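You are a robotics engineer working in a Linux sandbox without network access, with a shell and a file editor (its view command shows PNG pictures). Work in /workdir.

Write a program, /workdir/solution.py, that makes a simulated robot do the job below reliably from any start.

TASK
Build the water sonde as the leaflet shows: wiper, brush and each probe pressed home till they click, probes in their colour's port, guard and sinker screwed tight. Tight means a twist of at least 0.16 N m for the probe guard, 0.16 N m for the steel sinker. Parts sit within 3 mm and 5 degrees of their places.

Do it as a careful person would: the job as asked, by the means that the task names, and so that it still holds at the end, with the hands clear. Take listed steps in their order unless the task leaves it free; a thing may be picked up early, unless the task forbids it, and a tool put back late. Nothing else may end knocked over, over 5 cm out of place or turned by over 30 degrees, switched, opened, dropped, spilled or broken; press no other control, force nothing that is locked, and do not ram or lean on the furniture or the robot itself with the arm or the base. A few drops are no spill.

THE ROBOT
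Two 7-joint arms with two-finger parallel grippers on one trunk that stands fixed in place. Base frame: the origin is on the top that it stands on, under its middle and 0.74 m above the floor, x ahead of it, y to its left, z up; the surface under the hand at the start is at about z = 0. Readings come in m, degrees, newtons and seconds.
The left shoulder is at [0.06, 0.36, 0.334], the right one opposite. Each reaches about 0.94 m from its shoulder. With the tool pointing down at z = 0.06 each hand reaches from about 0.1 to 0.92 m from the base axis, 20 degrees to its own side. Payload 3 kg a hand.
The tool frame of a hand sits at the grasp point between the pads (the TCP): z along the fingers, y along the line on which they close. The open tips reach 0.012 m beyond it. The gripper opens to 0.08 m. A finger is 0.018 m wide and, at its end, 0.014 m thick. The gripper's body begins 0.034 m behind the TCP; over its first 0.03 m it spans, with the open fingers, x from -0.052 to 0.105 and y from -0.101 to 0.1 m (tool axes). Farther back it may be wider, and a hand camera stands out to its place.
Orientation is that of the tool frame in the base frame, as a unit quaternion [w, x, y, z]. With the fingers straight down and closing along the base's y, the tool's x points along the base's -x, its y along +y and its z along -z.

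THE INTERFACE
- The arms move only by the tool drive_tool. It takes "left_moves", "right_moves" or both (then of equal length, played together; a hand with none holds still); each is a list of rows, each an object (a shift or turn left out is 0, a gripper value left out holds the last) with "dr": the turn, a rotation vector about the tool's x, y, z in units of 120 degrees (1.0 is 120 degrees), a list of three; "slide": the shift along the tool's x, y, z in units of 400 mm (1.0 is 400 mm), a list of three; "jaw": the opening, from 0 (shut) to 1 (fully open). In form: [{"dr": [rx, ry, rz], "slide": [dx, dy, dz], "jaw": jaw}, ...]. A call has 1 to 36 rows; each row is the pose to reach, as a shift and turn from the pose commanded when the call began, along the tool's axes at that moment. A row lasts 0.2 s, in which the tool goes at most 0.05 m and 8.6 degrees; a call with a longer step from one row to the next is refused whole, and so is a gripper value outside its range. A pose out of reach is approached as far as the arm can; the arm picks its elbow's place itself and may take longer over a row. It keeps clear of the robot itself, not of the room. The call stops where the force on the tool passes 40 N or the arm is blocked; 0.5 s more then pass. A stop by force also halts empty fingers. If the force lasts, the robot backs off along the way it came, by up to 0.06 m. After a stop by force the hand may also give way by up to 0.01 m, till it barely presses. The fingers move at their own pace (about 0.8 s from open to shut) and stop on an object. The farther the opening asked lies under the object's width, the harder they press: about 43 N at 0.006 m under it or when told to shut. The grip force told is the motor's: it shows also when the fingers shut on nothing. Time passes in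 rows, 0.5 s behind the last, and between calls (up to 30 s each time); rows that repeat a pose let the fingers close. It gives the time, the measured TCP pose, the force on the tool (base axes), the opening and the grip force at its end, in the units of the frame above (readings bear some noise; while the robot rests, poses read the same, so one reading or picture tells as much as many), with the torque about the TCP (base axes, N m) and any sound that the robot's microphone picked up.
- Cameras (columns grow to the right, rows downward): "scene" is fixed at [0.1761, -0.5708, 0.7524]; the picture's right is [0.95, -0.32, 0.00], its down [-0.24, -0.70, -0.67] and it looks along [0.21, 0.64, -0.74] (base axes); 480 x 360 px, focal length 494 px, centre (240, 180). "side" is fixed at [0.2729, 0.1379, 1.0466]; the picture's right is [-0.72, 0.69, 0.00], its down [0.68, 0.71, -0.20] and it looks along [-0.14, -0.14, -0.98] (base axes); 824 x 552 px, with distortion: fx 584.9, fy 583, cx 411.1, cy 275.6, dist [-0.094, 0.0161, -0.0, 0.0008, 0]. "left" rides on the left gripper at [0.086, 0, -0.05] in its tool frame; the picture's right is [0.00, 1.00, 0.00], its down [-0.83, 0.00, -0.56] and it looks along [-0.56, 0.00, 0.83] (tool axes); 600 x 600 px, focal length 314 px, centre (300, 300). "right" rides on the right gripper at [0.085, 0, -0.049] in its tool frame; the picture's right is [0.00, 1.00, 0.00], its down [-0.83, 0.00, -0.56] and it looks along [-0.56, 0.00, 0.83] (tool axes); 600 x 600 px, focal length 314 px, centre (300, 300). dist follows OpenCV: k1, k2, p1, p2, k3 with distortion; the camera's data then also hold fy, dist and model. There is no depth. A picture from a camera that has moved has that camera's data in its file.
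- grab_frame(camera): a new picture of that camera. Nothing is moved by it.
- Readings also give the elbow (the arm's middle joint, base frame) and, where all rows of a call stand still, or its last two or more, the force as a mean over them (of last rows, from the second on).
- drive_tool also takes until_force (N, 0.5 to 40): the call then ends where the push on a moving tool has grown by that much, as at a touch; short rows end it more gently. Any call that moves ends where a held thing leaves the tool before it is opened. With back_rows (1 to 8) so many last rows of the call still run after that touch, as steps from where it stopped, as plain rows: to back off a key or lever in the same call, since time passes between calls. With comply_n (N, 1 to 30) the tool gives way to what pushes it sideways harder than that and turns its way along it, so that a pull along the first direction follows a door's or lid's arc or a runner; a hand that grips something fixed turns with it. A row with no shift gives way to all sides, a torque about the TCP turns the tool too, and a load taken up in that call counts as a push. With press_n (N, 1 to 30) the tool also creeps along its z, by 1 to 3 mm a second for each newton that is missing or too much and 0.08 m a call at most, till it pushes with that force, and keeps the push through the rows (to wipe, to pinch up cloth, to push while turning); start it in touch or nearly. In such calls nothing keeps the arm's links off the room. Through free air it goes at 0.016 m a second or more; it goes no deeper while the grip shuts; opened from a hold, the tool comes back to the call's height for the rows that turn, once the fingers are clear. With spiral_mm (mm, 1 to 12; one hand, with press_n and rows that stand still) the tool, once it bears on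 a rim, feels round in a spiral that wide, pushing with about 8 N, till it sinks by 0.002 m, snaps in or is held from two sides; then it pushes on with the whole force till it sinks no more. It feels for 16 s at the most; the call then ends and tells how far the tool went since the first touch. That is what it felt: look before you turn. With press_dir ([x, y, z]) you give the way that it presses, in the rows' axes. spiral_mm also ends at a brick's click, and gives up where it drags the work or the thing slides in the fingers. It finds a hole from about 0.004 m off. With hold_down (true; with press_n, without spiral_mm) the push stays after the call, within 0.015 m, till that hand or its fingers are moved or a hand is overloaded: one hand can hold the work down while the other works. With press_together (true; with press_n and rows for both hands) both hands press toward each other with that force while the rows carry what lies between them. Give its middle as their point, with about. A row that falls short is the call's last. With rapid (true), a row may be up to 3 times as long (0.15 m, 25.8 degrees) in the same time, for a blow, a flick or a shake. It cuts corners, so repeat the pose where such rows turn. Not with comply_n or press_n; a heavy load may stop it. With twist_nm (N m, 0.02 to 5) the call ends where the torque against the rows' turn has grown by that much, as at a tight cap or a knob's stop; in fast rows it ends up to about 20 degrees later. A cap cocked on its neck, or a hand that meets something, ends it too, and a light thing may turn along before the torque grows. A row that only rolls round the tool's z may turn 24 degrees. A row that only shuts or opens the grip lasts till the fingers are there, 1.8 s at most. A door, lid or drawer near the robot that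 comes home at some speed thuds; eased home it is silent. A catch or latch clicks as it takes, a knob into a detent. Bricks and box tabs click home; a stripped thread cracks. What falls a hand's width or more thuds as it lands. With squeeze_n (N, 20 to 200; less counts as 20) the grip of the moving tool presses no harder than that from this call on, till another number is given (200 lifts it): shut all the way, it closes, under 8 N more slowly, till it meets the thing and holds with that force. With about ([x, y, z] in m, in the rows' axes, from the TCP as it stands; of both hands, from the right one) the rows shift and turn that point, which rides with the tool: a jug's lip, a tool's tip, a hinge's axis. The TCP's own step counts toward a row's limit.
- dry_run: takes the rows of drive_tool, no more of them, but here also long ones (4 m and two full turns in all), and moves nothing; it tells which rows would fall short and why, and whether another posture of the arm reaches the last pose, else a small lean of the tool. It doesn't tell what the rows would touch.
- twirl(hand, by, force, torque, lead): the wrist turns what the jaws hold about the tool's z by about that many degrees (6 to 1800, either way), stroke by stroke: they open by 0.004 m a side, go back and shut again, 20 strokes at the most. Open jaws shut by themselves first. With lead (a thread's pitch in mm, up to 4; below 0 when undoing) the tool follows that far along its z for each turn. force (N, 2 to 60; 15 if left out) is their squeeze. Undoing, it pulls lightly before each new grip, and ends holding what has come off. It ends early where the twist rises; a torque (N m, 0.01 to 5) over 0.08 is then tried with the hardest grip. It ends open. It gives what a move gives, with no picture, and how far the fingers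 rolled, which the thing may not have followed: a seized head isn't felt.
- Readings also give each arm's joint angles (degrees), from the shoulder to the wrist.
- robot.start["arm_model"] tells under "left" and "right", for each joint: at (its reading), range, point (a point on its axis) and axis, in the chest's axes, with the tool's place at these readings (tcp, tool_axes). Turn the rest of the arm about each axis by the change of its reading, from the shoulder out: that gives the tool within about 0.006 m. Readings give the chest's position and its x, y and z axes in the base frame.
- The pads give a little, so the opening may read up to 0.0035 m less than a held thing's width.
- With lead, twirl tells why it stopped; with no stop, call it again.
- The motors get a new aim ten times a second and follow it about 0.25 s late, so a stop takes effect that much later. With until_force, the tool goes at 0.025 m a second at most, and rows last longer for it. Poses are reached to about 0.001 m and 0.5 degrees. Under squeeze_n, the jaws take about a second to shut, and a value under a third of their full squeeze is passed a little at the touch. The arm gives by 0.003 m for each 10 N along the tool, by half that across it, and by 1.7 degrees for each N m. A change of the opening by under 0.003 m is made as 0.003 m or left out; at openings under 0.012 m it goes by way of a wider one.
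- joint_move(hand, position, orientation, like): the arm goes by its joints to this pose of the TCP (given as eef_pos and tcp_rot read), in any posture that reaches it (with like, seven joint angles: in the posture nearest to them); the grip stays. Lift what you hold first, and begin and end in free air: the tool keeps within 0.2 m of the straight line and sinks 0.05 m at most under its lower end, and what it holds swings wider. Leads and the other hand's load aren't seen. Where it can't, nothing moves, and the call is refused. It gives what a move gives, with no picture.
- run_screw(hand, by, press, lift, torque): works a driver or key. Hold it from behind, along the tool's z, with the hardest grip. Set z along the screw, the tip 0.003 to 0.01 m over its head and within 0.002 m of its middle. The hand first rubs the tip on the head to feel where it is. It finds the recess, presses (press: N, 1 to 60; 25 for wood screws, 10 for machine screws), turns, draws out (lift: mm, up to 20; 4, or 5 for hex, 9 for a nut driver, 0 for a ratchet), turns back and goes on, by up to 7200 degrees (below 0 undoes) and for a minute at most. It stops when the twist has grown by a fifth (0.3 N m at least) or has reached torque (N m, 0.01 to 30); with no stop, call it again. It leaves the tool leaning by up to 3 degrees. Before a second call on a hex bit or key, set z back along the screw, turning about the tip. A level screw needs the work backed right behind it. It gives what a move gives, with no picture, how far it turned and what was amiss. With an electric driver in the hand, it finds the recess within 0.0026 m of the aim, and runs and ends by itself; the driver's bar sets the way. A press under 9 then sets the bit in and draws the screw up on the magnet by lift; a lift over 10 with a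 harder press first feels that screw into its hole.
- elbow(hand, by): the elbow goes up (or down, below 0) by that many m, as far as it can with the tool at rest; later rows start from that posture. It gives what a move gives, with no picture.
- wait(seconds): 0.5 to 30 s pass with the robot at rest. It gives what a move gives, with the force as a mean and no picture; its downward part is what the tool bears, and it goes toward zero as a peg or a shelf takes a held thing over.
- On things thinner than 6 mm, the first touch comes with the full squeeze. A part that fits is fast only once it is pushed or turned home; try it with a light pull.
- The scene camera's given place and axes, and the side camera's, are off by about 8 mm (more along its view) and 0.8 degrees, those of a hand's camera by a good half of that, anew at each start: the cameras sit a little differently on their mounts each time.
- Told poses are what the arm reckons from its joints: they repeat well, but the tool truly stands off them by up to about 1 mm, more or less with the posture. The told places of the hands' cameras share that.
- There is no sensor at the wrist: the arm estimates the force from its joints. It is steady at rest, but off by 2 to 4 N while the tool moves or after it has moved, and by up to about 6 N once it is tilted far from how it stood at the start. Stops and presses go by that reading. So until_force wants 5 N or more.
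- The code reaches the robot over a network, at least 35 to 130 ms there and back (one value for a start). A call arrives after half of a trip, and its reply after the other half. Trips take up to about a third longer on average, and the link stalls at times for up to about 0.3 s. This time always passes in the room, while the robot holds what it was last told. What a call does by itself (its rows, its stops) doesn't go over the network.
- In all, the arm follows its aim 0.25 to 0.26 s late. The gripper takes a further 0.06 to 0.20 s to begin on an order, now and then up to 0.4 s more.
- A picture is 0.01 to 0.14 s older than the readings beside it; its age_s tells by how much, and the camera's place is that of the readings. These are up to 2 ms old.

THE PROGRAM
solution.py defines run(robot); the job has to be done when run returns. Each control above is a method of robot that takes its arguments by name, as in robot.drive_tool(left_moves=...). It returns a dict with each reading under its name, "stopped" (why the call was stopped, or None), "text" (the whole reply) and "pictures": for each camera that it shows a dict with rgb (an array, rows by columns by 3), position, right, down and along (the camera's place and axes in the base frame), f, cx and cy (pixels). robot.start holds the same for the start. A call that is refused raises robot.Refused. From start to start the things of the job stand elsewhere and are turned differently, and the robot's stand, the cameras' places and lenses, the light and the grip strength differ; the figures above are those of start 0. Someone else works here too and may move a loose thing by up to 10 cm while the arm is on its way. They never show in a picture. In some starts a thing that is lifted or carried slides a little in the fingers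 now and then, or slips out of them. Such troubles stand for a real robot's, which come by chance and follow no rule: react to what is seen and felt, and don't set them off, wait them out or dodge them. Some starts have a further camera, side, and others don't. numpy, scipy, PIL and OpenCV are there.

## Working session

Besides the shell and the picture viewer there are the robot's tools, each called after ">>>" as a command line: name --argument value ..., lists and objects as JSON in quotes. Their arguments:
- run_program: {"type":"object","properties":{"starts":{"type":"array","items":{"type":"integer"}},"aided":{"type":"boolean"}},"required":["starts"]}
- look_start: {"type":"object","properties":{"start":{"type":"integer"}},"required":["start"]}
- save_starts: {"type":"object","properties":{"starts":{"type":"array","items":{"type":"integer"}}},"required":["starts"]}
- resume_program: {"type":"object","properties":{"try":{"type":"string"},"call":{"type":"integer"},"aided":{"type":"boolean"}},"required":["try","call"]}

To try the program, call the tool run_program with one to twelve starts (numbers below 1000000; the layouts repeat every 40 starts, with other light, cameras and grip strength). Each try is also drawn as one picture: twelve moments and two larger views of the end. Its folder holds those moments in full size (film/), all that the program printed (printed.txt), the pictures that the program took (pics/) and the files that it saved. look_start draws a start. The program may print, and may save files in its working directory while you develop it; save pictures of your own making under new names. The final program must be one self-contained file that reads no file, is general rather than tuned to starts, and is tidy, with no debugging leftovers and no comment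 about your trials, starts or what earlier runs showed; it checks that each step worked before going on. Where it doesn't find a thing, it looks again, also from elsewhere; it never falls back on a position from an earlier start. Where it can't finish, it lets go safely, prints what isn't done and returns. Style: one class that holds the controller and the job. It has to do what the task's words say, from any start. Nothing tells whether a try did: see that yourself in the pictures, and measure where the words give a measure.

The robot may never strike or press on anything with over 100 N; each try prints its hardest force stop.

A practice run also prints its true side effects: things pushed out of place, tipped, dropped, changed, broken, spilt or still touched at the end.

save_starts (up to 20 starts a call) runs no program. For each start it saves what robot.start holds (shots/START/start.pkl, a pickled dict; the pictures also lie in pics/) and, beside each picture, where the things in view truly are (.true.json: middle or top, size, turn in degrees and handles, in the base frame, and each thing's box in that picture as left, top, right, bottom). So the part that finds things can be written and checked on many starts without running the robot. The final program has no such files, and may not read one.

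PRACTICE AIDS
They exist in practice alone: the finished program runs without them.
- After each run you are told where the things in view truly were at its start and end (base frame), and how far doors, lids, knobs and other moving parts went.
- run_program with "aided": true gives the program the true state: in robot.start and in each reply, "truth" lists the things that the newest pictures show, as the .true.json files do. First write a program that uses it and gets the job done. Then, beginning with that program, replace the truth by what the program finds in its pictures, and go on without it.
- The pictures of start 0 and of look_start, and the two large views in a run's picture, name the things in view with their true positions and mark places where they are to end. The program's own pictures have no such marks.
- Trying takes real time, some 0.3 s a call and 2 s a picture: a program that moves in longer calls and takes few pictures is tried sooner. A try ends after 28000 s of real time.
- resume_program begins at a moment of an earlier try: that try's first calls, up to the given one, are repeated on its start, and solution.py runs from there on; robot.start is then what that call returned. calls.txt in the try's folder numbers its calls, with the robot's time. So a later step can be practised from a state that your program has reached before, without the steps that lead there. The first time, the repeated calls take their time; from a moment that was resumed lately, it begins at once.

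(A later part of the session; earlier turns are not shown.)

```bash
cd /workdir; cat src/job.py
```

```text
    # ---------------------------------------------------------------- finding the things

    def look_from(self, tool):
        self.travel(tool, FULL_OPENING)
        return self.look()

    def look_over(self, point, aside, height=0.33):
        """A picture of a place from a little to its side, with a calibrated hand that gets there easily."""
        span = {hand: norm(point[:2] - SHOULDERS[hand][:2]) for hand in self.seats}
        self.use(min(span, key=lambda hand: abs(span[hand] - 0.4) - 0.25 * (hand == self.hand)))
        way = point[:2] - SHOULDERS[self.hand][:2]
        yaw = bearing(way)
        spot = place(shift(*SHOULDERS[self.hand][:2]) @ turn(Z, yaw), (np.clip(norm(way), 0.33, 0.62), aside, height))
        spot[X] = max(spot[X], 0.22)
        ahead = (point - spot)[:2] @ way / norm(way)
        return self.look_from(pointing(spot, yaw, np.clip(bearing((height, ahead)), -20, 20) - 10))

    def look_closely(self, name, point):
        """Pictures of a place from up to three sides, from near by and where little is in the way."""
        options, views, size = [], [], MODELS[name].pieces[-1].top
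        for hand, yaw, distance in itertools.product(self.seats, range(0, 360, 20), np.array([0.12, 0.19, 0.26]) + size):
            tool = pointing(point, yaw) @ shift(*-place(self.mounts[hand], (0, 0, distance)))
            blocked = self.distance(np.linspace(point, place(tool, self.mounts[hand][:3, 3]), 20)[1:], (name,)) < 0.005
            cost = self.effort(hand, tool, FULL_OPENING, None) + 15 * distance + 4 * blocked.any()
            options.append(Record(cost=cost, hand=hand, yaw=yaw, tool=tool))
        while len(views) < 3 and options:
            best = min(options, key=lambda option: option.cost + 2 * (option.hand != self.hand))
            if best.cost > WORST:
                break
            options = [option for option in options if abs(wrap(option.yaw - best.yaw)) > 70]
            with suppress(RuntimeError):
                self.use(best.hand)
                views.append(self.look_from(best.tool))
        return views

    def find_rings(self, views):
        """The five port rings by colour, from the view that shows them best; None if none shows them."""
        step, best = 0.0015, (0.3, None, None)
        radii = step * np.hypot(*np.mgrid[-22:23, -22:23])
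        circle = np.uint8(np.abs(radii - PORT_CIRCLE) < 0.003)
        zones = [(radii > inner) & (radii < outer) for inner, outer in ((0.005, 0.008), (-1, 0.003), (0.01, 0.013))]
        ring = sum(weight * zone / zone.sum() for weight, zone in zip((0.5, -0.2, -0.3), zones))
        for view in views:
            points = self.grid(view.tool[:3, 3], 0.34, step, HEAD)
            pixels = self.project(view, points)
            layers = [cv2.filter2D(self.sample(self.cue(view, colour), pixels), -1, ring) for colour in COLOURS]
            evidence = np.min([cv2.dilate(layer, circle) for layer in layers], axis=0)
            if evidence.max() > best[0]:
                best = evidence.max(), view, points[evidence > 0.9 * evidence.max()][0]
        _, view, centre = best
        found = {colour: self.find(f"{colour} ring", [view], centre, 0.045) for colour in COLOURS} if view else {}
        if found and all(rating > 0.15 for rating, _ in found.values()):
            return {colour: pose[:3, 3] for colour, (_, pose) in found.items()}
        return None

    def calibrate(self, rings):
        """Looks at the rings from all round, then solves for the camera's mount and the sonde's pose."""
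        hand, centre = self.hand, np.mean(list(rings.values()), axis=0)
        angles = {colour: bearing(centre - ring) for colour, ring in rings.items()}
        yaw = np.degrees(np.angle(np.exp(5j * np.radians(list(angles.values()))).sum())) / 5
        ports = {colour: turn(Z, 72 * round((angle - yaw) / 72)) @ shift(-PORT_CIRCLE)
                 for colour, angle in angles.items()}
        values, sightings = np.r_[np.zeros(6), centre[:2], np.radians(yaw)], []

        def adopt(values):
            self.corrections[hand] = motion(values[:6])
            self.things["sonde"] = motion([*values[6:8], 0, 0, 0, values[8]])
            return {colour: place(self.things["sonde"] @ port, (0, 0, HEAD)) for colour, port in ports.items()}

        def errors(values):
            rings = adopt(values)
            misses = [self.project(view, rings[colour]) - pixel for view, colour, pixel in sightings]
            return np.r_[np.ravel(misses), values[:3] / 0.012, values[3:6] / 0.025]

        for count, (roll, height, aside) in enumerate(2 * CALIBRATION, 1):
            rings, heading = adopt(values), bearing(centre - SHOULDERS[hand]) - roll * MIRROR[hand][6]
            view = self.look_from(pointing((*values[6:8], height), heading) @ shift(aside, aside))
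            for colour, ring in rings.items():
                rating, pose = self.find(f"{colour} ring", [view], ring, 0.05)
                if rating > 0.5:
                    sightings.append((view, colour, self.project(view, pose[:3, 3])))
            values = least_squares(errors, values, x_scale=0.001, loss="soft_l1").x
            if count >= len(CALIBRATION) and len(sightings) >= 20 and np.median(np.abs(errors(values))) < 1.5:
                self.seats[hand], self.ports = self.things["sonde"], ports
                return

    def find_leaflet(self, views):
        """Notes the leaflet's easel, which the arms must keep away from."""
        poses = [shift(x, y) @ self.things["sonde"] @ MODELS["leaflet"].rests[0]
                 for x in np.arange(0.08, 0.3, 0.04) for y in np.arange(-0.25, 0.26, 0.05)]
        pose = max(poses, key=lambda pose: self.rate("leaflet", pose, views))
        for _ in range(2):
            rating, pose = self.fit("leaflet", pose, views, 0.03)
        if rating > 0.2:
            self.things["leaflet"] = pose
            self.things["easel"] = pose @ inv(MODELS["leaflet"].rests[0]) @ shift(0.195)

    def find_rack(self, views, centre, radius):
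        """Finds the probes that stand in the rack by their colours, and the wiper in the remaining cell."""
        names = [name for name in PARTS if name.endswith("probe") and name not in self.built]
        rating, anchor = self.find(names[-1], views, centre, radius, PARTS[names[-1]].rests[:1])
        if rating < SEEN:
            return
        racks = [shift(*anchor[:2, 3]) @ turn(Z, yaw) @ shift(*-cell[:2])
                 for cell in RACK_CELLS[:3] for yaw in range(0, 360, 3)]
        sleeves = np.array([place(rack, RACK_CELLS) for rack in racks]).reshape(-1, 1, 3)
        sleeves = sleeves + np.linspace((0, 0, 0.03), (0, 0, 0.06), 5)
        evidence = np.stack([sum(self.sample(self.cue(view, PARTS[name].cue), self.project(view, sleeves)).sum(axis=1)
                                 for view in views).reshape(len(racks), -1) for name in names], axis=1)
        best = np.argmax([table[linear_sum_assignment(-table)].sum() for table in evidence])
        rack, cells = racks[best], list(linear_sum_assignment(-evidence[best])[1])
        found = {}
        for name, cell in zip(names, cells):
            rating, pose = self.fit(name, shift(*place(rack, RACK_CELLS[cell])), views, 0.004)
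            if rating > SEEN:
                self.note(name, pose)
                found[cell] = complex(*pose[:2, 3])
        if len(found) > 2:
            seen, ideal = np.array(list(found.values())), RACK_CELLS[list(found)] @ (1, 1j, 0)
            yaw = np.angle(np.vdot(ideal - ideal.mean(), seen - seen.mean()))
            middle = np.mean(seen - ideal * np.exp(1j * yaw))
            self.things["rack"] = motion([middle.real, middle.imag, 0, 0, 0, yaw])
        if len(found) == len(COLOURS) and "wiper" not in self.built:
            pose = shift(*place(self.things["rack"], np.delete(RACK_CELLS, cells, axis=0)[0]))
            if self.rate("wiper", pose, views) > SEEN:
                self.note("wiper", pose)

    def note(self, name, pose):
        self.things[name] = pose
        self.lost.discard(name)

    def recognise(self, name, views, centre, radius, least=SEEN):
        """Notes a part if the views show it within radius of the centre, lying in a way that is expected."""
        if name in RACKED:
            self.find_rack(views, centre, radius + 0.1)
            if name not in self.lost:
                least = self.rate(name, self.things[name], views) + 0.05
        rating, pose = self.find(name, views, centre, radius, self.rests[name])
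        if rating > least:
            self.note(name, pose)

    def survey(self):
        """Finds the sonde, calibrates each hand that reaches it, and finds everything round it."""
        views = []
        for hand, ahead in itertools.product(SHOULDERS, (0.27, 0.36)):
            if hand not in self.seats and (ahead == 0.27 or not self.seats and hand == "right"):
                self.use(hand)
                own = [self.look_from(pointing((ahead, y, 0.43), 0, -10)) for y in SURVEY[hand]]
                rings = self.find_rings(own)
                if rings and max(norm(ring - SHOULDERS[hand]) for ring in rings.values()) < 0.75:
                    self.calibrate(rings)
                    views += own if hand in self.seats else []
        if not self.seats:
            raise RuntimeError("the sonde is not found")
        self.things["sonde"] = np.array([*self.seats.values()][-1])
        centre = self.things["sonde"][:3, 3]
        self.lost = set(PARTS)
        self.find_leaflet(views)
        self.find_rack(views, centre, WORKSPACE)
        for name in DELIVERED:
            self.recognise(name, views, centre, WORKSPACE)

    def examine(self, name):
        """Looks from near by at a part that may have fallen, and takes it as lost if that does not bear it out."""
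        views = self.look_closely(name, self.middle(name))
        rating, pose = self.find_fallen(name, views, self.middle(name))
        self.lost.add(name)
        if rating > 1.5 * SEEN:
            self.note(name, pose)

    def locate(self, name):
        """Looks for a part where it was last, then in ever wider circles."""
        self.lost.add(name)
        sonde = self.things["sonde"][:3, 3]
        last = self.middle(name) if name in self.things else sonde
        places = [last, last] + [sonde + (x, y, 0) for x, y in ((0, -0.2), (0, 0.2), (-0.12, 0), (0.12, -0.3))]
        for count, point in enumerate(places):
            views = [self.look_over(point, aside, 0.43 if count else 0.33) for aside in (-0.05, 0.05)]
            self.recognise(name, views, point, 0.3 if count else 0.13)
            if name not in self.lost and len(self.rests[name]) > 1:
                self.examine(name)
            if name not in self.lost:
                for other in set(self.things) & set(PARTS) - {name, *self.built, *RACKED}:
                    if norm(self.middle(other) - self.middle(name)) < 0.25:
                        self.recognise(other, views, self.middle(other), 0.12, 2 * SEEN)
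                return
            self.rests[name] = PARTS[name].rests
        raise RuntimeError("it is not found")

    # ---------------------------------------------------------------- planning

    def home(self, name, hand):
        """The pose of a part once it is built in, as this hand reckons it."""
        port = self.ports.get(PARTS[name].cue, turn(Z, 90))
        return self.seats[hand] @ port @ shift(z=PARTS[name].home)

    def effort(self, hand, tool, gap, name):
        """The cost of having the hand at this pose: its strain, its nearness to other things, and failures there."""
        points = place(tool, np.vstack([PALM] + self.fingers(gap)))
        room = self.distance(points, (name,), KEEP_OUT[hand]).min() if points[:, Z].min() > 0.0015 else 0
        if room < 0.001:
            return np.inf
        failures = sum(who == hand and max(np.divide(apart(tool, pose), (0.03, 40))) < 1 for who, pose in self.failures)
        return self.posture(hand, tool)[0] + 0.012 / room + 3 * failures

    def grasps(self, name, pose, goal):
        """Ways to take a part from above and turn it to the goal's attitude, cheapest first,
        each with the tool's pose in the part's frame."""
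        model, found = PARTS[name], []
        for hold, tilt in itertools.product(model.grips, TILTS):
            fingers, in_cage = np.vstack(self.fingers(hold.opening)), name == "guard" and hold.rough
            outside = PALM if in_cage else np.vstack([PALM, fingers])
            for spin in set(np.mod(hold.spins, 360)):
                tool = pose @ shift(*hold.point) @ turn(Z, spin) @ turn(Y, 180 - tilt)
                askew = abs(tool[Z, Y])
                if slant(tool) < 57 and askew < 0.6 and not (in_cage and pose[Z, Z] > 0.9):
                    lift = np.clip(0.002 - place(tool, fingers)[:, Z].min(), 0, 0.009)
                    local = inv(pose) @ shift(z=lift) @ tool
                    final = slant(self.rolled(name, goal, local) @ local)
                    if final < 100 and self.distance_to([(UPRIGHT, model.pieces)], place(local, outside)).min() > 0.001:
                        found.append(Record(pose=local, tilt=tilt, grip=hold, cost=hold.cost + final / 12 + 5 * askew))
        return sorted(found, key=lambda grasp: grasp.cost)

    @staticmethod
    def rolled(name, pose, grasp):
        """A part's pose rolled about its axis, as its symmetry allows, so that the tool points down the most."""
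        poses = pose @ turn(Z, np.arange(0, 360, PARTS[name].symmetry or 5))
        return poses[(poses @ grasp)[:, Z, Z].argmin()]

    def best_goal(self, name, hand, grasp, goals):
        """The easiest of some (cost, pose) goals for this grasp, turned as the part's symmetry allows. Where the hand
        would be too low, a part that is only set down may be let go a little early."""
        model, options, fingers = PARTS[name], [], np.vstack(self.fingers(grasp.grip.width + 0.008))
        for cost, goal in goals:
            spins = range(0, 360, 30 if len(goals) > 1 else model.symmetry or 9)
            poses = goal @ turn(Z, np.array(spins)) if goal[Z, Z] > 0.9 else [self.rolled(name, goal, grasp.pose)]
            for tool in np.array(poses) @ grasp.pose:
                if place(tool, np.vstack([PALM, fingers]))[:, Z].min() < 0.002:
                    tool = min(tool @ turn(Y, 12), tool @ turn(Y, -12), key=slant)
                    tool = shift(z=np.clip(0.002 - place(tool, np.vstack([PALM, fingers]))[:, Z].min(), 0, 0.01)) @ tool
                effort = self.effort(hand, tool, grasp.grip.width + 0.006, name)
                options.append((cost + effort, tool @ inv(grasp.pose)))
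        return min(options, key=first)

    def plan(self, name, goals=None):
        """The easiest hand and grasp to take a part to one of the goals, or else home; None if all are bad."""
        pose, best, goal_costs = self.things[name], Record(cost=WORST + len(self.failures), grasp=None), {}
        if not goals and pose[Z, Z] < 0.9 and name not in RACKED:
            return None
        for grasp, hand in itertools.product(self.grasps(name, pose, goals[0][1] if goals else UPRIGHT), self.seats):
            if not goals and (grasp.grip.rough or name == "guard" and grasp.tilt):
                continue
            cost, kind = grasp.cost + 0.7 * (hand != self.hand), (hand, id(grasp.grip), grasp.tilt)
            if cost + goal_costs.get(kind, 0) < best.cost:
                cost += self.effort(hand, pose @ grasp.pose, grasp.grip.opening, name)
                if cost < best.cost and kind not in goal_costs:
                    goal_costs[kind] = self.best_goal(name, hand, grasp, goals or [(0, self.home(name, hand))])[0]
                if cost + goal_costs.get(kind, 0) < best.cost:
                    best = Record(cost=cost + goal_costs[kind], hand=hand, grasp=grasp, goals=goals)
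        return best if best.grasp else None

    def free_spots(self, name):
        """Bare places on the top near the sonde, on the side away from the rack, that a hand reaches well."""
        sonde = self.things["sonde"][:3, 3]
        points = self.grid(sonde, 0.26, 0.02, 0.02)
        room = self.distance(points.reshape(-1, 3), (name,)).reshape(points.shape[:2])
        span = np.min([np.abs(norm(points[..., :2] - SHOULDERS[hand][:2], axis=2) - 0.44)
                       for hand in self.seats], axis=0)
        rack = self.things.get("rack", shift(y=1))[:3, 3] - sonde
        usable = (room > 0.065) & ((points - sonde) @ rack < 0.5 * rack @ rack)
        merit = np.float32(usable * (1 + np.minimum(room, 0.15) - np.maximum(span, 0.1) - span / 10))
        return [shift(*spot[:2]) for spot in self.peaks(merit, points, 1, 4)]

    def plan_aside(self, name):
        """A plan to stand a part on a free spot or, failing that, to lay it where it is then easy to take."""
        spots, (upright, side, *_) = self.free_spots(name), PARTS[name].rests
        plan = spots and name not in RACKED and self.plan(name, [(0, spot @ upright) for spot in spots])
        if plan and plan.cost < EASY + 3:
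            return plan
        grasps = [grasp for grasp in self.grasps(name, side, upright) if name == "brush" or not grasp.grip.rough][:16]
        goals = [(min(grasp.cost + self.effort(hand, pose @ grasp.pose, grasp.grip.opening, name)
                      for grasp in grasps for hand in self.seats), pose)
                 for pose in (spot @ turn(Z, yaw) @ side for spot in spots for yaw in range(0, 360, 45))]
        goals = [(cost - min(map(first, goals)), pose) for cost, pose in goals if cost < WORST]
        laid = goals and self.plan(name, goals)
        return laid if laid and not (plan and plan.cost < laid.cost + 4) else plan

    # ---------------------------------------------------------------- handling the parts

    def pick(self, name, plan):
        """Looks at the part from above, takes it and lifts it. Until that has worked, the grasp counts as failed."""
        grasp, pose, hover = plan.grasp, self.things[name], HOVER * (3 if name == "guard" else 1)
        self.use(plan.hand)
        self.failures.append((self.hand, pose @ grasp.pose))
        for _ in range(3):
            self.travel(shift(z=hover) @ pose @ grasp.pose, grasp.grip.opening, hover)
            rating, seen = self.fit(name, pose, [self.look()], 0.005)
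            error, pose = apart(pose @ grasp.pose, seen @ grasp.pose)[0], seen
            if rating < SEEN or error > 0.015:
                self.lost.add(name)
                raise RuntimeError("it is not where it was")
            if error < 0.003:
                break
        self.things[name] = pose
        self.lost.add(name)
        if hover > HOVER:
            self.follow([shift(z=HOVER) @ pose @ grasp.pose])
        if any(self.reach(shift(z=height) @ pose @ grasp.pose, 8) for height in (0.03, 0)):
            raise RuntimeError("the hand met something on its way down")
        self.set_jaws(0)
        if not self.holds(grasp.grip):
            raise RuntimeError("the fingers missed it")
        self.failures.pop()
        offset = inv(self.tool()) @ self.things.pop(name)
        offset = shift(y=-place(offset, grasp.grip.point)[Y]) @ offset
        self.held = Record(name=name, pose=inv(offset), grip=grasp.grip, origin=pose, goals=plan.goals)
        self.follow([shift(z=0.02) @ self.tool()], [shift(z=HOVER) @ self.tool()])

    def load(self):
        """The pose of the held part."""
        return self.tool() @ inv(self.held.pose)

    def let_go(self):
        """Opens the fingers a little round the held part and notes where it is."""
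        self.note(self.held.name, self.load())
        width, self.held = self.held.grip.width, None
        self.set_jaws(width + 0.008)

    def check_hold(self):
        """Looks at the held part, and takes note if it has clearly slid in the fingers."""
        name, tool, views = self.held.name, self.tool(), [self.look()]
        rating, pose = self.fit(name, self.load(), views, 0.003, tool,
                                [1, 2, 5] if PARTS[name].symmetry else [1, 2], 1000)
        if rating > max(SEEN, self.rate(name, self.load(), views) + 0.05):
            self.held.pose = inv(pose) @ tool

    def put_down(self, goals=None):
        """Sets the held part down at one of the goals, or else where it was taken, and draws the hand off it."""
        name = self.held.name
        cost, goal = self.best_goal(name, self.hand, self.held, [*(goals or ()), (WORST, self.held.origin)])
        if not np.isfinite(cost):
            raise RuntimeError("there is no place to put it down")
        self.travel(shift(z=HOVER) @ goal @ self.held.pose, depth=HOVER)
        for _ in range(3):
            if self.load()[Z, 3] > goal[Z, 3] + 0.006:
                self.lower(self.tool()[Z, 3], 6)
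        self.press(2, 3)
        self.let_go()
        self.lost.add(name)
        self.rests[name] = [min(PARTS[name].rests, key=lambda rest: abs(rest[Z, Z] - goal[Z, Z]))]
        back = self.tool() @ shift(z=-0.025)
        self.follow([back], [shift(z=HOVER) @ back])

    def fetch(self, name):
        """Takes a part so that it can be built in, first standing it up or moving it to a better place."""
        for moves in range(5):
            if name in self.lost or name not in RACKED:
                self.locate(name)
            plan = self.plan(name)
            aside = None if plan and plan.cost < EASY + 4 * moves else self.plan_aside(name)
            if plan and not (aside and aside.cost + 3 < plan.cost):
                return self.pick(name, plan)
            if not aside:
                break
            self.pick(name, aside)
            self.put_down(aside.goals)
        raise RuntimeError("there is no way to take it")

    def height_over_home(self):
        return self.load()[Z, 3] - PARTS[self.held.name].home

    def offer(self):
        """Carries the held part over its seat and lowers it until it touches."""
        name = self.held.name
        cost, goal = self.best_goal(name, self.hand, self.held, [(0, self.home(name, self.hand))])
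        if cost > WORST + len(self.failures):
            raise RuntimeError("its seat cannot be reached with this grasp")
        top = max([HEAD] + [PARTS[other].home + PARTS[other].pieces[-1].top for other in self.built]) - goal[Z, 3]
        self.travel(shift(z=top + 0.025) @ goal @ self.held.pose, depth=top + 0.025)
        self.check_hold()
        self.clicked = False
        if self.held.origin[Z, Z] < 0.9:
            self.refused.append(self.held.origin[:3, Z])
        for height in sorted({top + 0.008, PARTS[name].entry + 0.008, -0.004}, reverse=True):
            if self.height_over_home() > height + 0.004 and self.reach(shift(z=height) @ goal @ self.held.pose):
                return

    def push_harder(self):
        """Takes the sideways load off a part that is pressed in its seat, and pushes on in small steps."""
        for _ in range(6):
            force = self.read("force")
            if self.clicked or self.drive([self.change_to(shift(*0.00015 * force[:2], -0.001) @ self.tool())]):
                return

    def feel_for_seat(self):
        """Taps round the spot where the offered part stands on a rim, until it sinks in."""
        entry, start = PARTS[self.held.name].entry, self.tool()
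        for step in TAPS:
            if self.height_over_home() > entry - 0.003:
                self.press(12, 4)
            if self.height_over_home() < entry - 0.003 or self.clicked:
                return
            self.follow([shift(z=0.005) @ self.tool()], [shift(step.real, step.imag, 0.005) @ start])
            self.lower(entry + 0.008)
        raise RuntimeError("it did not find its seat")

    def click_home(self):
        """Presses the offered part into its seat until it clicks."""
        self.feel_for_seat()
        self.press(30, 8)
        self.push_harder()
        self.press(2, 6)
        if not self.clicked or self.height_over_home() > 0.005:
            raise RuntimeError("it did not click home")

    def straighten(self, name, grasp):
        """Takes up the play of the wiper's shaft, so that the brush sits square over the sonde's middle."""
        for _ in range(4):
            rating, seen = self.fit(name, self.things[name], [self.look()], 0.004)
            goal = self.home(name, self.hand)
            goal = min(goal, goal @ turn(Z, 180), key=lambda pose: apart(pose, seen)[1])
            self.things[name] = seen
            if rating < SEEN or max(np.divide(apart(seen, goal), (0.0013, 2))) < 1:
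                return
            self.set_jaws(grasp.grip.opening)
            if not any(self.reach(shift(z=height) @ seen @ grasp.pose) for height in (0.02, 0.001)):
                self.set_jaws(0)
                self.reach(shift(z=0.001) @ goal @ grasp.pose)
                self.set_jaws(grasp.grip.opening)
            self.rise(self.tool()[Z, 3] + HOVER)

    def start_thread(self):
        """Feels for the thread until the offered part holds on to it under a light pull."""
        for attempt in range(4):
            if attempt:
                self.lower(self.height_over_home() + 0.002)
                self.press(10, 4, spiral_mm=4)
            self.press(2, 3)
            if self.lower(-0.006, 8):
                return self.press(2, 4)
        raise RuntimeError("it did not find its thread")

    def take_for_stroke(self, name, turned):
        """Winds the open hand back and grips the part on its thread. Returns the roll that is left."""
        model, hold, (begin, end) = PARTS[name], PARTS[name].grips[0], STROKE[self.hand]
        self.set_jaws(hold.opening)
        self.roll((begin - self.read("joint angles")[6]) * MIRROR[self.hand][6])
        point = place(self.home(name, self.hand), hold.point + (0, 0, model.lead * max(THREAD_TURNS - turned / 360, 0)))
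        self.follow([pointing(point, bearing(self.tool()[:2, Y]) - 90)])
        self.set_jaws(0)
        if not self.holds(hold):
            self.lost.add(name)
            raise RuntimeError("it is not on its thread")
        return abs(end - self.read("joint angles")[6])

    def screw_tight(self, name):
        """Turns the part down its thread until it twice resists a twist well above the one asked for."""
        model, hold = PARTS[name], PARTS[name].grips[0]
        point = place(self.home(name, self.hand), hold.point + (0, 0, THREAD_TURNS * model.lead))
        if self.tool()[Z, Z] > -0.999 or norm(self.tool()[:3, 3] - point) > 0.01:
            self.rise(self.tool()[Z, 3] + HOVER)
            self.travel(pointing(point + (0, 0, HOVER), bearing(point - SHOULDERS[self.hand])), FULL_OPENING, HOVER)
            self.lower(HOVER, 8)
        turned, left, resisted = 0.0, 0.0, False
        while turned < 360 * (THREAD_TURNS + 2):
            if left < 15 or resisted:
                left = self.take_for_stroke(name, turned)
            free = 360 * THREAD_TURNS - 70 - turned
            fast = free > 15 and not resisted
            went, stopped = self.roll(min(left, free) if fast else left, 23 if fast else 4, model.lead, twist_nm=TWIST)
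            if stopped and resisted and went < 20:
                return self.set_jaws(hold.opening)
            turned, left, resisted = turned + went, left - went, bool(stopped)
        raise RuntimeError("it does not get tight")

    def recover(self, name):
        """Frees the hand after a trouble and lifts it clear. The part may then lie in any way."""
        if self.held and not self.holds(self.held.grip):
            self.let_go()
            self.lost.add(name)
        elif not self.held and self.read("grasp_force") > 5:
            self.set_jaws(self.read("finger_gap") + 0.012)
        self.rise(min(self.tool()[Z, 3] + 0.1, HIGH))
        if self.held:
            self.put_down(self.held.goals)
        self.rests[name] = PARTS[name].rests

    def build_in(self, name):
        """One step of the leaflet, begun again from where things are if something goes wrong."""
        seated, trouble, self.failures, self.refused = False, None, [], []
        for _ in range(ATTEMPTS):
            try:
                if trouble:
                    self.recover(name)
                if not seated or name in self.lost:
                    self.fetch(name)
                    self.offer()
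                    self.start_thread() if PARTS[name].lead else self.click_home()
                    seated = self.held
                    self.let_go()
                if PARTS[name].lead:
                    self.screw_tight(name)
                self.things[name] = shift(z=PARTS[name].home - self.things[name][Z, 3]) @ self.things[name]
                self.rise(self.tool()[Z, 3] + HOVER)
                if PARTS[name].symmetry:
                    self.straighten(name, seated)
                return self.built.append(name)
            except self.troubles as error:
                trouble = f"{name}: {error}"
                print("Trouble with the", trouble)
        raise RuntimeError(trouble)

    def withdraw(self):
        """Sets down what is still held and takes the hand away."""
        try:
            if self.held and self.holds(self.held.grip):
                self.rise(self.tool()[Z, 3] + HOVER)
                self.put_down(self.held.goals)
            self.rise(HIGH)
        except self.troubles as error:
            print("Trouble in withdrawing:", error)

    def work(self):
        try:
            self.survey()
            for name in PARTS:
                self.build_in(name)
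            print("The sonde is built.")
        except self.troubles as error:
            print(f"Stopped ({error}). Not built in:", ", ".join(name for name in PARTS if name not in self.built))
        self.withdraw()


def run(robot):
    SondeBuilder(robot).work()
```

```bash
cd /workdir; cat dev/harness.py; cat dev/lg.sh; cat dev/fake.py; ls runs | tail -20; ls runs/032* | head -30
```

```text
# ======================================================================= development harness
import pickle, time, traceback
np.set_printoptions(precision=4, suppress=True, linewidth=220)
TRUE = {"wiper": "wiper motor", "red probe": "conductivity probe", "yellow probe": "oxygen probe", "green probe": "turbidity probe",
        "blue probe": "acidity probe", "purple probe": "nitrate probe", "brush": "wiper brush", "guard": "probe guard", "sinker": "steel sinker"}
LOG = None
def log(*a):
    if LOG: print(*a, file=LOG, flush=True)
    else: print(*a)

class Recorder:
    def __init__(s, robot):
        s.r, s.start, s.Refused, s.n, s.truth = robot, robot.start, robot.Refused, 0, {}
        s.f = open("rec.pkl", "wb"); s.save("start", {}, robot.start)
    def save(s, name, kw, reply):
        reply = dict(reply)
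        for t in reply.get("truth") or []: s.truth[t["name"]] = t
        reply["pictures"] = {c: dict(p, rgb=cv2.imencode(".png", p["rgb"])[1]) for c, p in (reply.get("pictures") or {}).items() if c in SHOULDERS}
        pickle.dump((name, kw, reply), s.f); s.f.flush()
    def __getattr__(s, name):
        def call(**kw):
            s.n += 1
            try: l = getattr(s.r, name)(**kw)
            except s.Refused as e:
                log(f"  #{s.n} {name} REFUSED {e}"); pickle.dump((name, kw, str(e)), s.f); raise
            s.save(name, kw, l)
            h = kw.get("hand") or ("left" if "left_moves" in kw else "right")
            if name in ("drive_tool", "joint_move", "elbow"):
                known = ("time", "left_", "right_", "chest", "left j", "right j", "stops so", "truth", "head pan")
                extra = [x[:200] for x in l["text"].split("\n") if not x.startswith(known)]
                opt = {k: v for k, v in kw.items() if not k.endswith("moves") and k not in ("press_dir", "hand", "position", "orientation", "like")}
                f = lambda k, d: " ".join(f"{v:.{d}f}" for v in l[h + k])
                log(f"  #{s.n} t{l['time']} {h[0]} {len(kw.get(h + '_moves', ''))or 'JM'} {opt or ''} p[{f('_eef_pos', 4)}] F[{f('_force', 0)}] Tz{l[h + '_wrist_torque'][2]:.2f} g{l[h + '_finger_gap']} q[{f('_joint angles', 0)}]", *extra)
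            elif name == "dry_run" and "short" in l["text"]: log(f"  #{s.n} dry", l["text"][:300])
            return l
        return call

class Dev(SondeBuilder):
    def err(s, name, pose):
        t = s.robot.truth.get(TRUE.get(name))
        if not t or pose is None: return ""
        e = (place(pose, (0, 0, PARTS[name].pieces[-1].top / 2)) - t["centre"]) * 1e3
        return f"err[{e[0]:.1f} {e[1]:.1f} {e[2]:.1f}] yaw {bearing(pose[:2, X] if pose[Z, Z] > .9 else pose[:2, Z]):.1f} true {t['yaw']} tilt {t['tilt']}"
    def look(s):
        v = super().look(); v.n = s.robot.n; return v
    def note(s, name, pose):
        super().note(name, pose); log("note", name, pose[:3, 3], s.err(name, pose))
    def fit(s, name, pose, views, reach, *a):
        r, p = super().fit(name, pose, views, reach, *a)
        if a or reach == 0.005 or reach == 0.004 and len(views) == 1 and name == 'brush': log("held" if a else "hover", name, f"#{views[0].n} r{r:.2f} d", (p - pose)[:3, 3].round(4) * 1e3, s.err(name, p))
        return r, p
    def find(s, name, views, *a):
        r, p = super().find(name, views, *a)
        if "ring" not in name: log("find", name, [v.n for v in views], f"r{r:.2f}", s.err(name, p))
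        return r, p
    def calibrate(s, rings):
        super().calibrate(rings); c = s.corrections[s.hand]; p = s.things["sonde"]
        log("calib", s.hand, c[:3, 3].round(4) * 1e3, spin_of(c).round(2), "sonde", p[:2, 3], round(bearing(p[:2, X]), 2), {k: round(bearing(v[:2, 3])) for k, v in s.ports.items()})
    def plan(s, name, goals=None):
        t = time.time(); p = super().plan(name, goals)
        log("plan", name, len(goals or ""), p and f"{p.hand} tilt {p.grasp.tilt} w {p.grasp.grip.width} cost {p.cost:.1f}", f"{time.time() - t:.1f}s"); return p
    def recover(s, name):
        log("RECOVER", name); super().recover(name)
    def build_in(s, name):
        if name in s.built: return
        log("=====", name, "after call", s.robot.n); pickle.dump(s.state(), open(f"state_{s.robot.n}.pkl", "wb")); super().build_in(name)
    def state(s):
        return {k: v for k, v in s.__dict__.items() if k not in ("robot", "reply", "troubles")}
    def survey(s):
        if STATE: return
        super().survey()
        if ONLY_SURVEY: print("lost", s.lost); raise RuntimeError("survey only")

ONLY_SURVEY, STATE, SCRIPT, DEBUG = False, None, None, False
def run(robot):
    global LOG
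    LOG = open("log.txt", "w")
    if STATE:
        import base64
        q = np.r_[robot.start["left_joint angles"], robot.start["right_joint angles"]]; state = min(STATE, key=lambda s: norm(q - s[0]))[1]
        b = Dev.__new__(Dev); b.__dict__.update(pickle.loads(base64.b64decode(state)), robot=Recorder(robot), reply=robot.start, troubles=(RuntimeError, robot.Refused))
        b.__dict__.setdefault("failures", []); b.refused = []; b.__dict__.setdefault("rests", {n: [m.rests[DELIVERED.get(n, 0)]] for n, m in PARTS.items()})
    else: b = Dev(Recorder(robot))
    try: SCRIPT(b) if SCRIPT else b.work()
    except Exception: print(traceback.format_exc()[-900:])
    print("time", b.reply["time"])
#!/bin/bash
# lg.sh run from [to]
sed -n "/===== $2/,/===== ${3:-zzz}/p" /workdir/runs/$1*/log.txt | sed "s/stopped in row/STOP row/; s/(the readings.*//; s/; the commanded.*//; s/(left hand)://; s/(right hand)://; s/the force on the tool changed.*/touch/; s/the torque grew.*/twist/; s/'//g; s/until_force/uf/" | cut -c1-${W:-190}
import sys,pickle,glob,time,json
src=''.join(open(f'/workdir/{f}.py').read() for f in('src/head','src/move','src/see','src/job','dev/harness'))
open('/tmp/all.py','w').write(src); exec(compile(src,'/tmp/all.py','exec'))
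class Refused(Exception): pass
def records(run):
    out=[]; f=open(glob.glob(f'/workdir/runs/{run}*/rec.pkl')[0],'rb')
    while True:
        try: out.append(pickle.load(f))
        except EOFError: return out
def decode(reply): return dict(reply,pictures={c:dict(p,rgb=cv2.imdecode(p['rgb'],1)) for c,p in reply['pictures'].items()})
class Replay:
    """Plays back a recorded try; stops where the program leaves the record."""
    def __init__(s,run,upto=10**9):
        s.rec=records(run); s.start=decode(s.rec[0][2]); s.Refused=Refused; s.n=0; s.truth={}; s.upto=upto
    def __getattr__(s,name):
        def call(**kw):
            s.n+=1
            if s.n>=len(s.rec) or s.n>s.upto or s.rec[s.n][0]!=name: raise EOFError(s.n)
            r=s.rec[s.n][2]
            if isinstance(r,str): raise Refused(r)
            for t in r.get('truth') or []: s.truth[t['name']]=t
            return decode(r)
        return call
def draw(b,view,items,s=2):
    im=np.clip(view.rgb[...,::-1]*170/np.median(view.light),0,255).astype(np.uint8); im[~view.clear]=im[~view.clear]*0.75; im=cv2.resize(im,None,fx=s,fy=s,interpolation=cv2.INTER_CUBIC)
    for n,p in items:
        if p is not None:
            for w,o in b.outlines(view,MODELS[n],p): cv2.polylines(im,[np.round(((o+.5)*s-.5)*16).astype(np.int32)],True,(0,255,255),1,cv2.LINE_AA,4)
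    return np.ascontiguousarray(im[::-1,::-1])
def allviews(run,b=None):
    """Every picture of a try as a view, with the call number and the truth at that time."""
    rec=records(run); b=b or Dev(Record(start=decode(rec[0][2]),Refused=Refused,truth={},n=0)); last=rec[0][2]; V=[]
    for n,(name,kw,r) in enumerate(rec):
        if isinstance(r,str): continue
        if 'left_finger_gap' in r: last=r
        if name=='grab_frame':
            h=kw['camera']; v=b.make_view(decode(r)['pictures'][h],h,last[h+'_finger_gap']); v.n=n; v.truth={t['name']:t for t in r.get('truth') or []}; V.append(v)
    return b,V
def surveyed(run):
    """Replays the calibration of a try and returns the builder and all views."""
    class D(Dev):
        def find_leaflet(s,views): raise EOFError
    global LOG
    LOG=open('/dev/null','w'); b=D(Replay(run))
    try: b.survey()
    except EOFError: pass
    b.__class__=Dev; LOG=None
    return allviews(run,b)
def true_guard(t): return shift(*t['centre'][:2],0.0425)@turn(Z,t['yaw']-90)@turn(Y,90)@shift(z=-0.0655)
def crop(b,v,im,point,half,size=300):
    c=b.project(v,np.array(point)); r=half*v.f/norm(b.camera(v)[:3,3]-point); s=im.shape[0]/600
    c=(599-c+.5)*s; k=size/(2*r*s); return cv2.warpAffine(im,np.array([[k,0,size/2-k*c[0]],[0,k,size/2-k*c[1]]]),(size,size),flags=cv2.INTER_CUBIC)
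def restored(path):
    b=Dev.__new__(Dev); b.__dict__.update(pickle.load(open(path,'rb')),robot=Record(truth={},n=0)); return b
def drops(run):
    """The practice drops of a try, each with its builder and views."""
    path=glob.glob(f'/workdir/runs/{run}*/drops.pkl')[0]; D=pickle.load(open(path,'rb')); rec=records(run); out=[]
    for d in D:
        b=Dev.__new__(Dev); b.__dict__.update(pickle.loads(d['state']),robot=Record(truth={TRUE[d['name']]:d['truth']},n=0),refused=[]); d=Record(**d); d.b=b; d.run=run
        def view(n):
            h=rec[n][1]['camera']; v=b.make_view(decode(rec[n][2])['pictures'][h],h,0.08); v.n=n; return v
        d.far=[view(n) for n in d.far]; d.near=[view(n) for n in d.near]; d.c=np.array(d.truth['centre'])
        if d.c[2]>0: out.append(d)
    return out
025_start52
025_start53
026_start45
027_start45
028_start47
029_start52
030_start46
031_start43
032_start100
032_start101
032_start102
032_start103
032_start104
032_start105
032_start106
032_start107
032_start108
032_start109
032_start110
032_start111
runs/032_start100:
calls.txt
film
film.png
log.txt
pics
printed.txt
rec.pkl
solution.py
state_106.pkl
state_124.pkl
state_142.pkl
state_187.pkl
state_224.pkl
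state_343.pkl
state_52.pkl
state_70.pkl
state_89.pkl

runs/032_start101:
calls.txt
film
film.png
log.txt
pics
printed.txt
rec.pkl
solution.py
state_106.pkl
state_124.pkl
```

```bash
cd /workdir; cat dev/pl.py; cat dev/t8.py; cat dev/t7.py; cat dev/sl.py; cat dev/ed.py
```

```text
from fake import *
L=pickle.load(open('layouts.pkl','rb'))
def setup(s):
    d=pickle.load(open(f'/workdir/shots/{s}/start.pkl','rb')); b=SondeBuilder(Record(start=d,Refused=Refused)); b.hand='right'
    c=L[s]['sonde']; c=(0.24,-0.04) if c[0]<0.26 else (0.29,round(c[1]*20)/20); S=shift(*c); b.things['sonde']=S
    b.seats={h:S for h in SHOULDERS if norm(S[:2,3]-SHOULDERS[h][:2])<0.7}
    b.ports={k:turn(Z,a+180)@shift(-PORT_CIRCLE) for k,a in{'red':-108,'yellow':-36,'green':36,'blue':180,'purple':108}.items()}
    T={t['name']:t for t in L[s]['things'] if t['name']!='leaflet' or abs(t['centre'][1]-c[1])<0.3}
    w=T['wiper motor']; rack=shift(*w['centre'][:2])@turn(Z,w['yaw'])@shift(-0.05,0.025); b.things['rack']=rack
    for n,cell in zip(RACKED,((.05,-.025),(-.05,-.025),(.05,.025),(0,-.025),(0,.025),(-.05,.025))): b.things[n]=shift(*place(rack,(*cell,RACK_FOOT)))
    if 'leaflet' in T: t=T['leaflet']; b.things['easel']=shift(*t['centre'][:2])@turn(Z,t['yaw']+90)@shift(0.098)
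    else: b.things['easel']=shift(0.70,c[1])
    b.things['leaflet']=b.things['easel']@shift(-0.195)@MODELS['leaflet'].rests[0]
    t=T['wiper brush']; b.things['brush']=shift(*t['centre'][:2])@turn(Z,t['yaw'])
    t=T['probe guard']; b.things['guard']=true_guard(dict(t,yaw=t['yaw']+7.6)); b.things['sinker']=shift(*T['steel sinker']['centre'][:2])
    return b
def tag(p): return f"{p.hand[0]}{'w' if p.grasp.grip.width==0.068 else 'x' if p.grasp.grip.rough else ''}{p.grasp.tilt or ''}{'~' if p.grasp.cost>p.grasp.grip.cost+abs(p.grasp.tilt)/12+0.5 else ''}:{p.cost:.0f}"
def steps(b,n):
    txt=''
    for k in range(5):
        p=b.plan(n)
        q=None if p and p.cost<EASY+4*k else b.plan_aside(n)
        if p and not(q and q.cost+3<p.cost): b.hand=p.hand; return txt+tag(p)
        if not q: return txt+'FAIL'
        b.hand=q.hand; g=b.best_goal(n,q.hand,q.grasp,q.goals)[1]; r=PARTS[n].rests[int(g[Z,Z]<.9)]
        b.things[n]=min((shift(*b.middle(n,g)[:2])@turn(Z,y)@r for y in range(0,360,5)),key=lambda p:norm((p-g)[:3,X if n=='brush' else Z])); txt+=tag(q)+f"{'S' if g[Z,Z]>.9 else 'L'}>"
    return txt+'LOOP'
def sim(s,names=PARTS):
    b=setup(s); out=[]; t0=time.time()
    for n in PARTS:
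        txt=steps(b,n) if n in names else ''
        b.things[n]=b.home(n,b.hand); b.built.append(n); out.append(txt)
    print(s,' '.join(out),f'{time.time()-t0:.0f}s',flush=True)
if __name__=='__main__':
    for s in map(int,sys.argv[1:]): sim(s,DELIVERED)
from pl import *
import fake
fake.LOG=open('/dev/null','w')
# lying probes at random places in the true layouts
rng=np.random.default_rng(int(sys.argv[1]))
for k in range(int(sys.argv[2])):
    s=rng.integers(40); b=setup(s); n=RACKED[rng.integers(6)] if len(sys.argv)<4 else sys.argv[3]; start=b.things[n][:3,3]
    for o in PARTS:
        if o==n: break
        b.things[o]=b.home(o,list(b.seats)[0]); b.built.append(o)
    rest=PARTS[n].rests[rng.integers(1,len(PARTS[n].rests))]; b.things.pop(n)
    while True:
        c=start+rng.uniform(0,1)*(b.things['sonde'][:3,3]-start)+rng.normal(0,0.06,3); p=shift(*c[:2])@turn(Z,rng.uniform(0,360))@rest
        p=shift(z=b.ground(c[None])[0])@p if n in RACKED else p
        if b.distance(place(shift(z=0.001)@p,corners_of(PARTS[n].pieces))).min()>0 and p[Z,3]<0.04+0.1*(n=='guard') and c[0]>0.05: break
    b.things[n]=p; t0=time.time(); room=b.distance(place(p,corners_of(PARTS[n].pieces))+[0,0,0.002],(n,)).min()
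    print(s,n,b.middle(n).round(3),round(p[Z,Z],1),round(bearing(p[:2,Z])),f'room {room:.3f}',steps(b,n),f'{time.time()-t0:.0f}s',flush=True)
from fake import *
import fake; fake.DEBUG=True
rows=[]
for run in sys.argv[1].split(','):
  for d in drops(run):
    b,n=d.b,d.name; m=PARTS[n]; t0=time.time()
    if len(sys.argv)>2 and sys.argv[2] not in n: continue
    print(n,'moved',round(norm((d.c-d.last)[:2]),3))
    b.find(n,d.far,d.last,0.13,m.rests)
    find=b.find; b.find=lambda *a: SondeBuilder.find(b,*a); b.fit=lambda *a: SondeBuilder.fit(b,*a)
    r,p=b.find_fallen(n,d.near,d.c+[0.005,0.004,0])
    print('   ',round(r,2),b.err(n,p),round(time.time()-t0))
    rows.append(np.hstack([crop(d.b,v,draw(d.b,v,[(n,p)],3),d.c,0.09 if n=='guard' else 0.05,160) for v in (d.near+d.far)[:3]]))
rows+=[rows[0]*0]*(-len(rows)%3); k=len(rows)//3
cv2.imwrite('/tmp/a.png',np.hstack([np.vstack(rows[i*k:i*k+k]) for i in range(3)]))
from fake import *
# slides and drops of held parts, from the truth
INV={v:k for k,v in TRUE.items()}
for d in sorted(glob.glob(f'/workdir/runs/{sys.argv[1]}*')):
    run=d.split('/')[-1]; rec=records(run); base={}; prev=None; out=[]
    for n,(name,kw,r) in enumerate(rec):
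        if isinstance(r,str) or name not in('drive_tool','joint_move','elbow'): continue
        h=kw.get('hand') or ('left' if 'left_moves' in kw else 'right'); b=SondeBuilder.__new__(SondeBuilder); b.reply=r; T=b.tool(h)
        P={INV[t['name']]:t for t in r.get('truth') or [] if t['name'] in INV}
        if r[h+'_grasp_force']>10:
            if not base:
                c=[(norm(np.array(t['centre'])-T[:3,3]),k) for k,t in P.items()]
                if c and min(c)[0]<0.07: k=min(c)[1]; base=dict(k=k,p=place(inv(T),P[k]['centre']),t=r['time'],z=T[2,3])
            elif base['k'] in P and not base.get('gone'):
                p=place(inv(T),P[base['k']]['centre']); dd=p-base['p']; t=P[base['k']]
                if norm(dd)>0.0028:
                    out.append(f"#{n} {base['k']} {name[:1]}{len(kw.get(h+'_moves',''))}{[k for k in kw if k in('press_n','until_force','twist_nm')] or ''} dt{r['time']-base['t']:.1f} z{prev:.2f}>{T[2,3]:.2f} d{(dd*1e3).round().astype(int)} gap{r[h+'_finger_gap']} at{t['centre']} tilt{t['tilt']} {r.get('heard') or ''}"); base['p']=p; base['gone']=norm(dd)>0.03
        else: base={}
        prev=T[2,3]
    print(run); print('\n'.join('   '+o for o in out))
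def sub(f,a,b):
    s=open(f'/workdir/src/{f}.py').read(); assert s.count(a)==1,(f,s.count(a),a); open(f'/workdir/src/{f}.py','w').write(s.replace(a,b))
def between(f,a,b,new):
    s=open(f'/workdir/src/{f}.py').read(); i=s.index(a); j=s.index(b,i); open(f'/workdir/src/{f}.py','w').write(s[:i]+new+s[j:])
```

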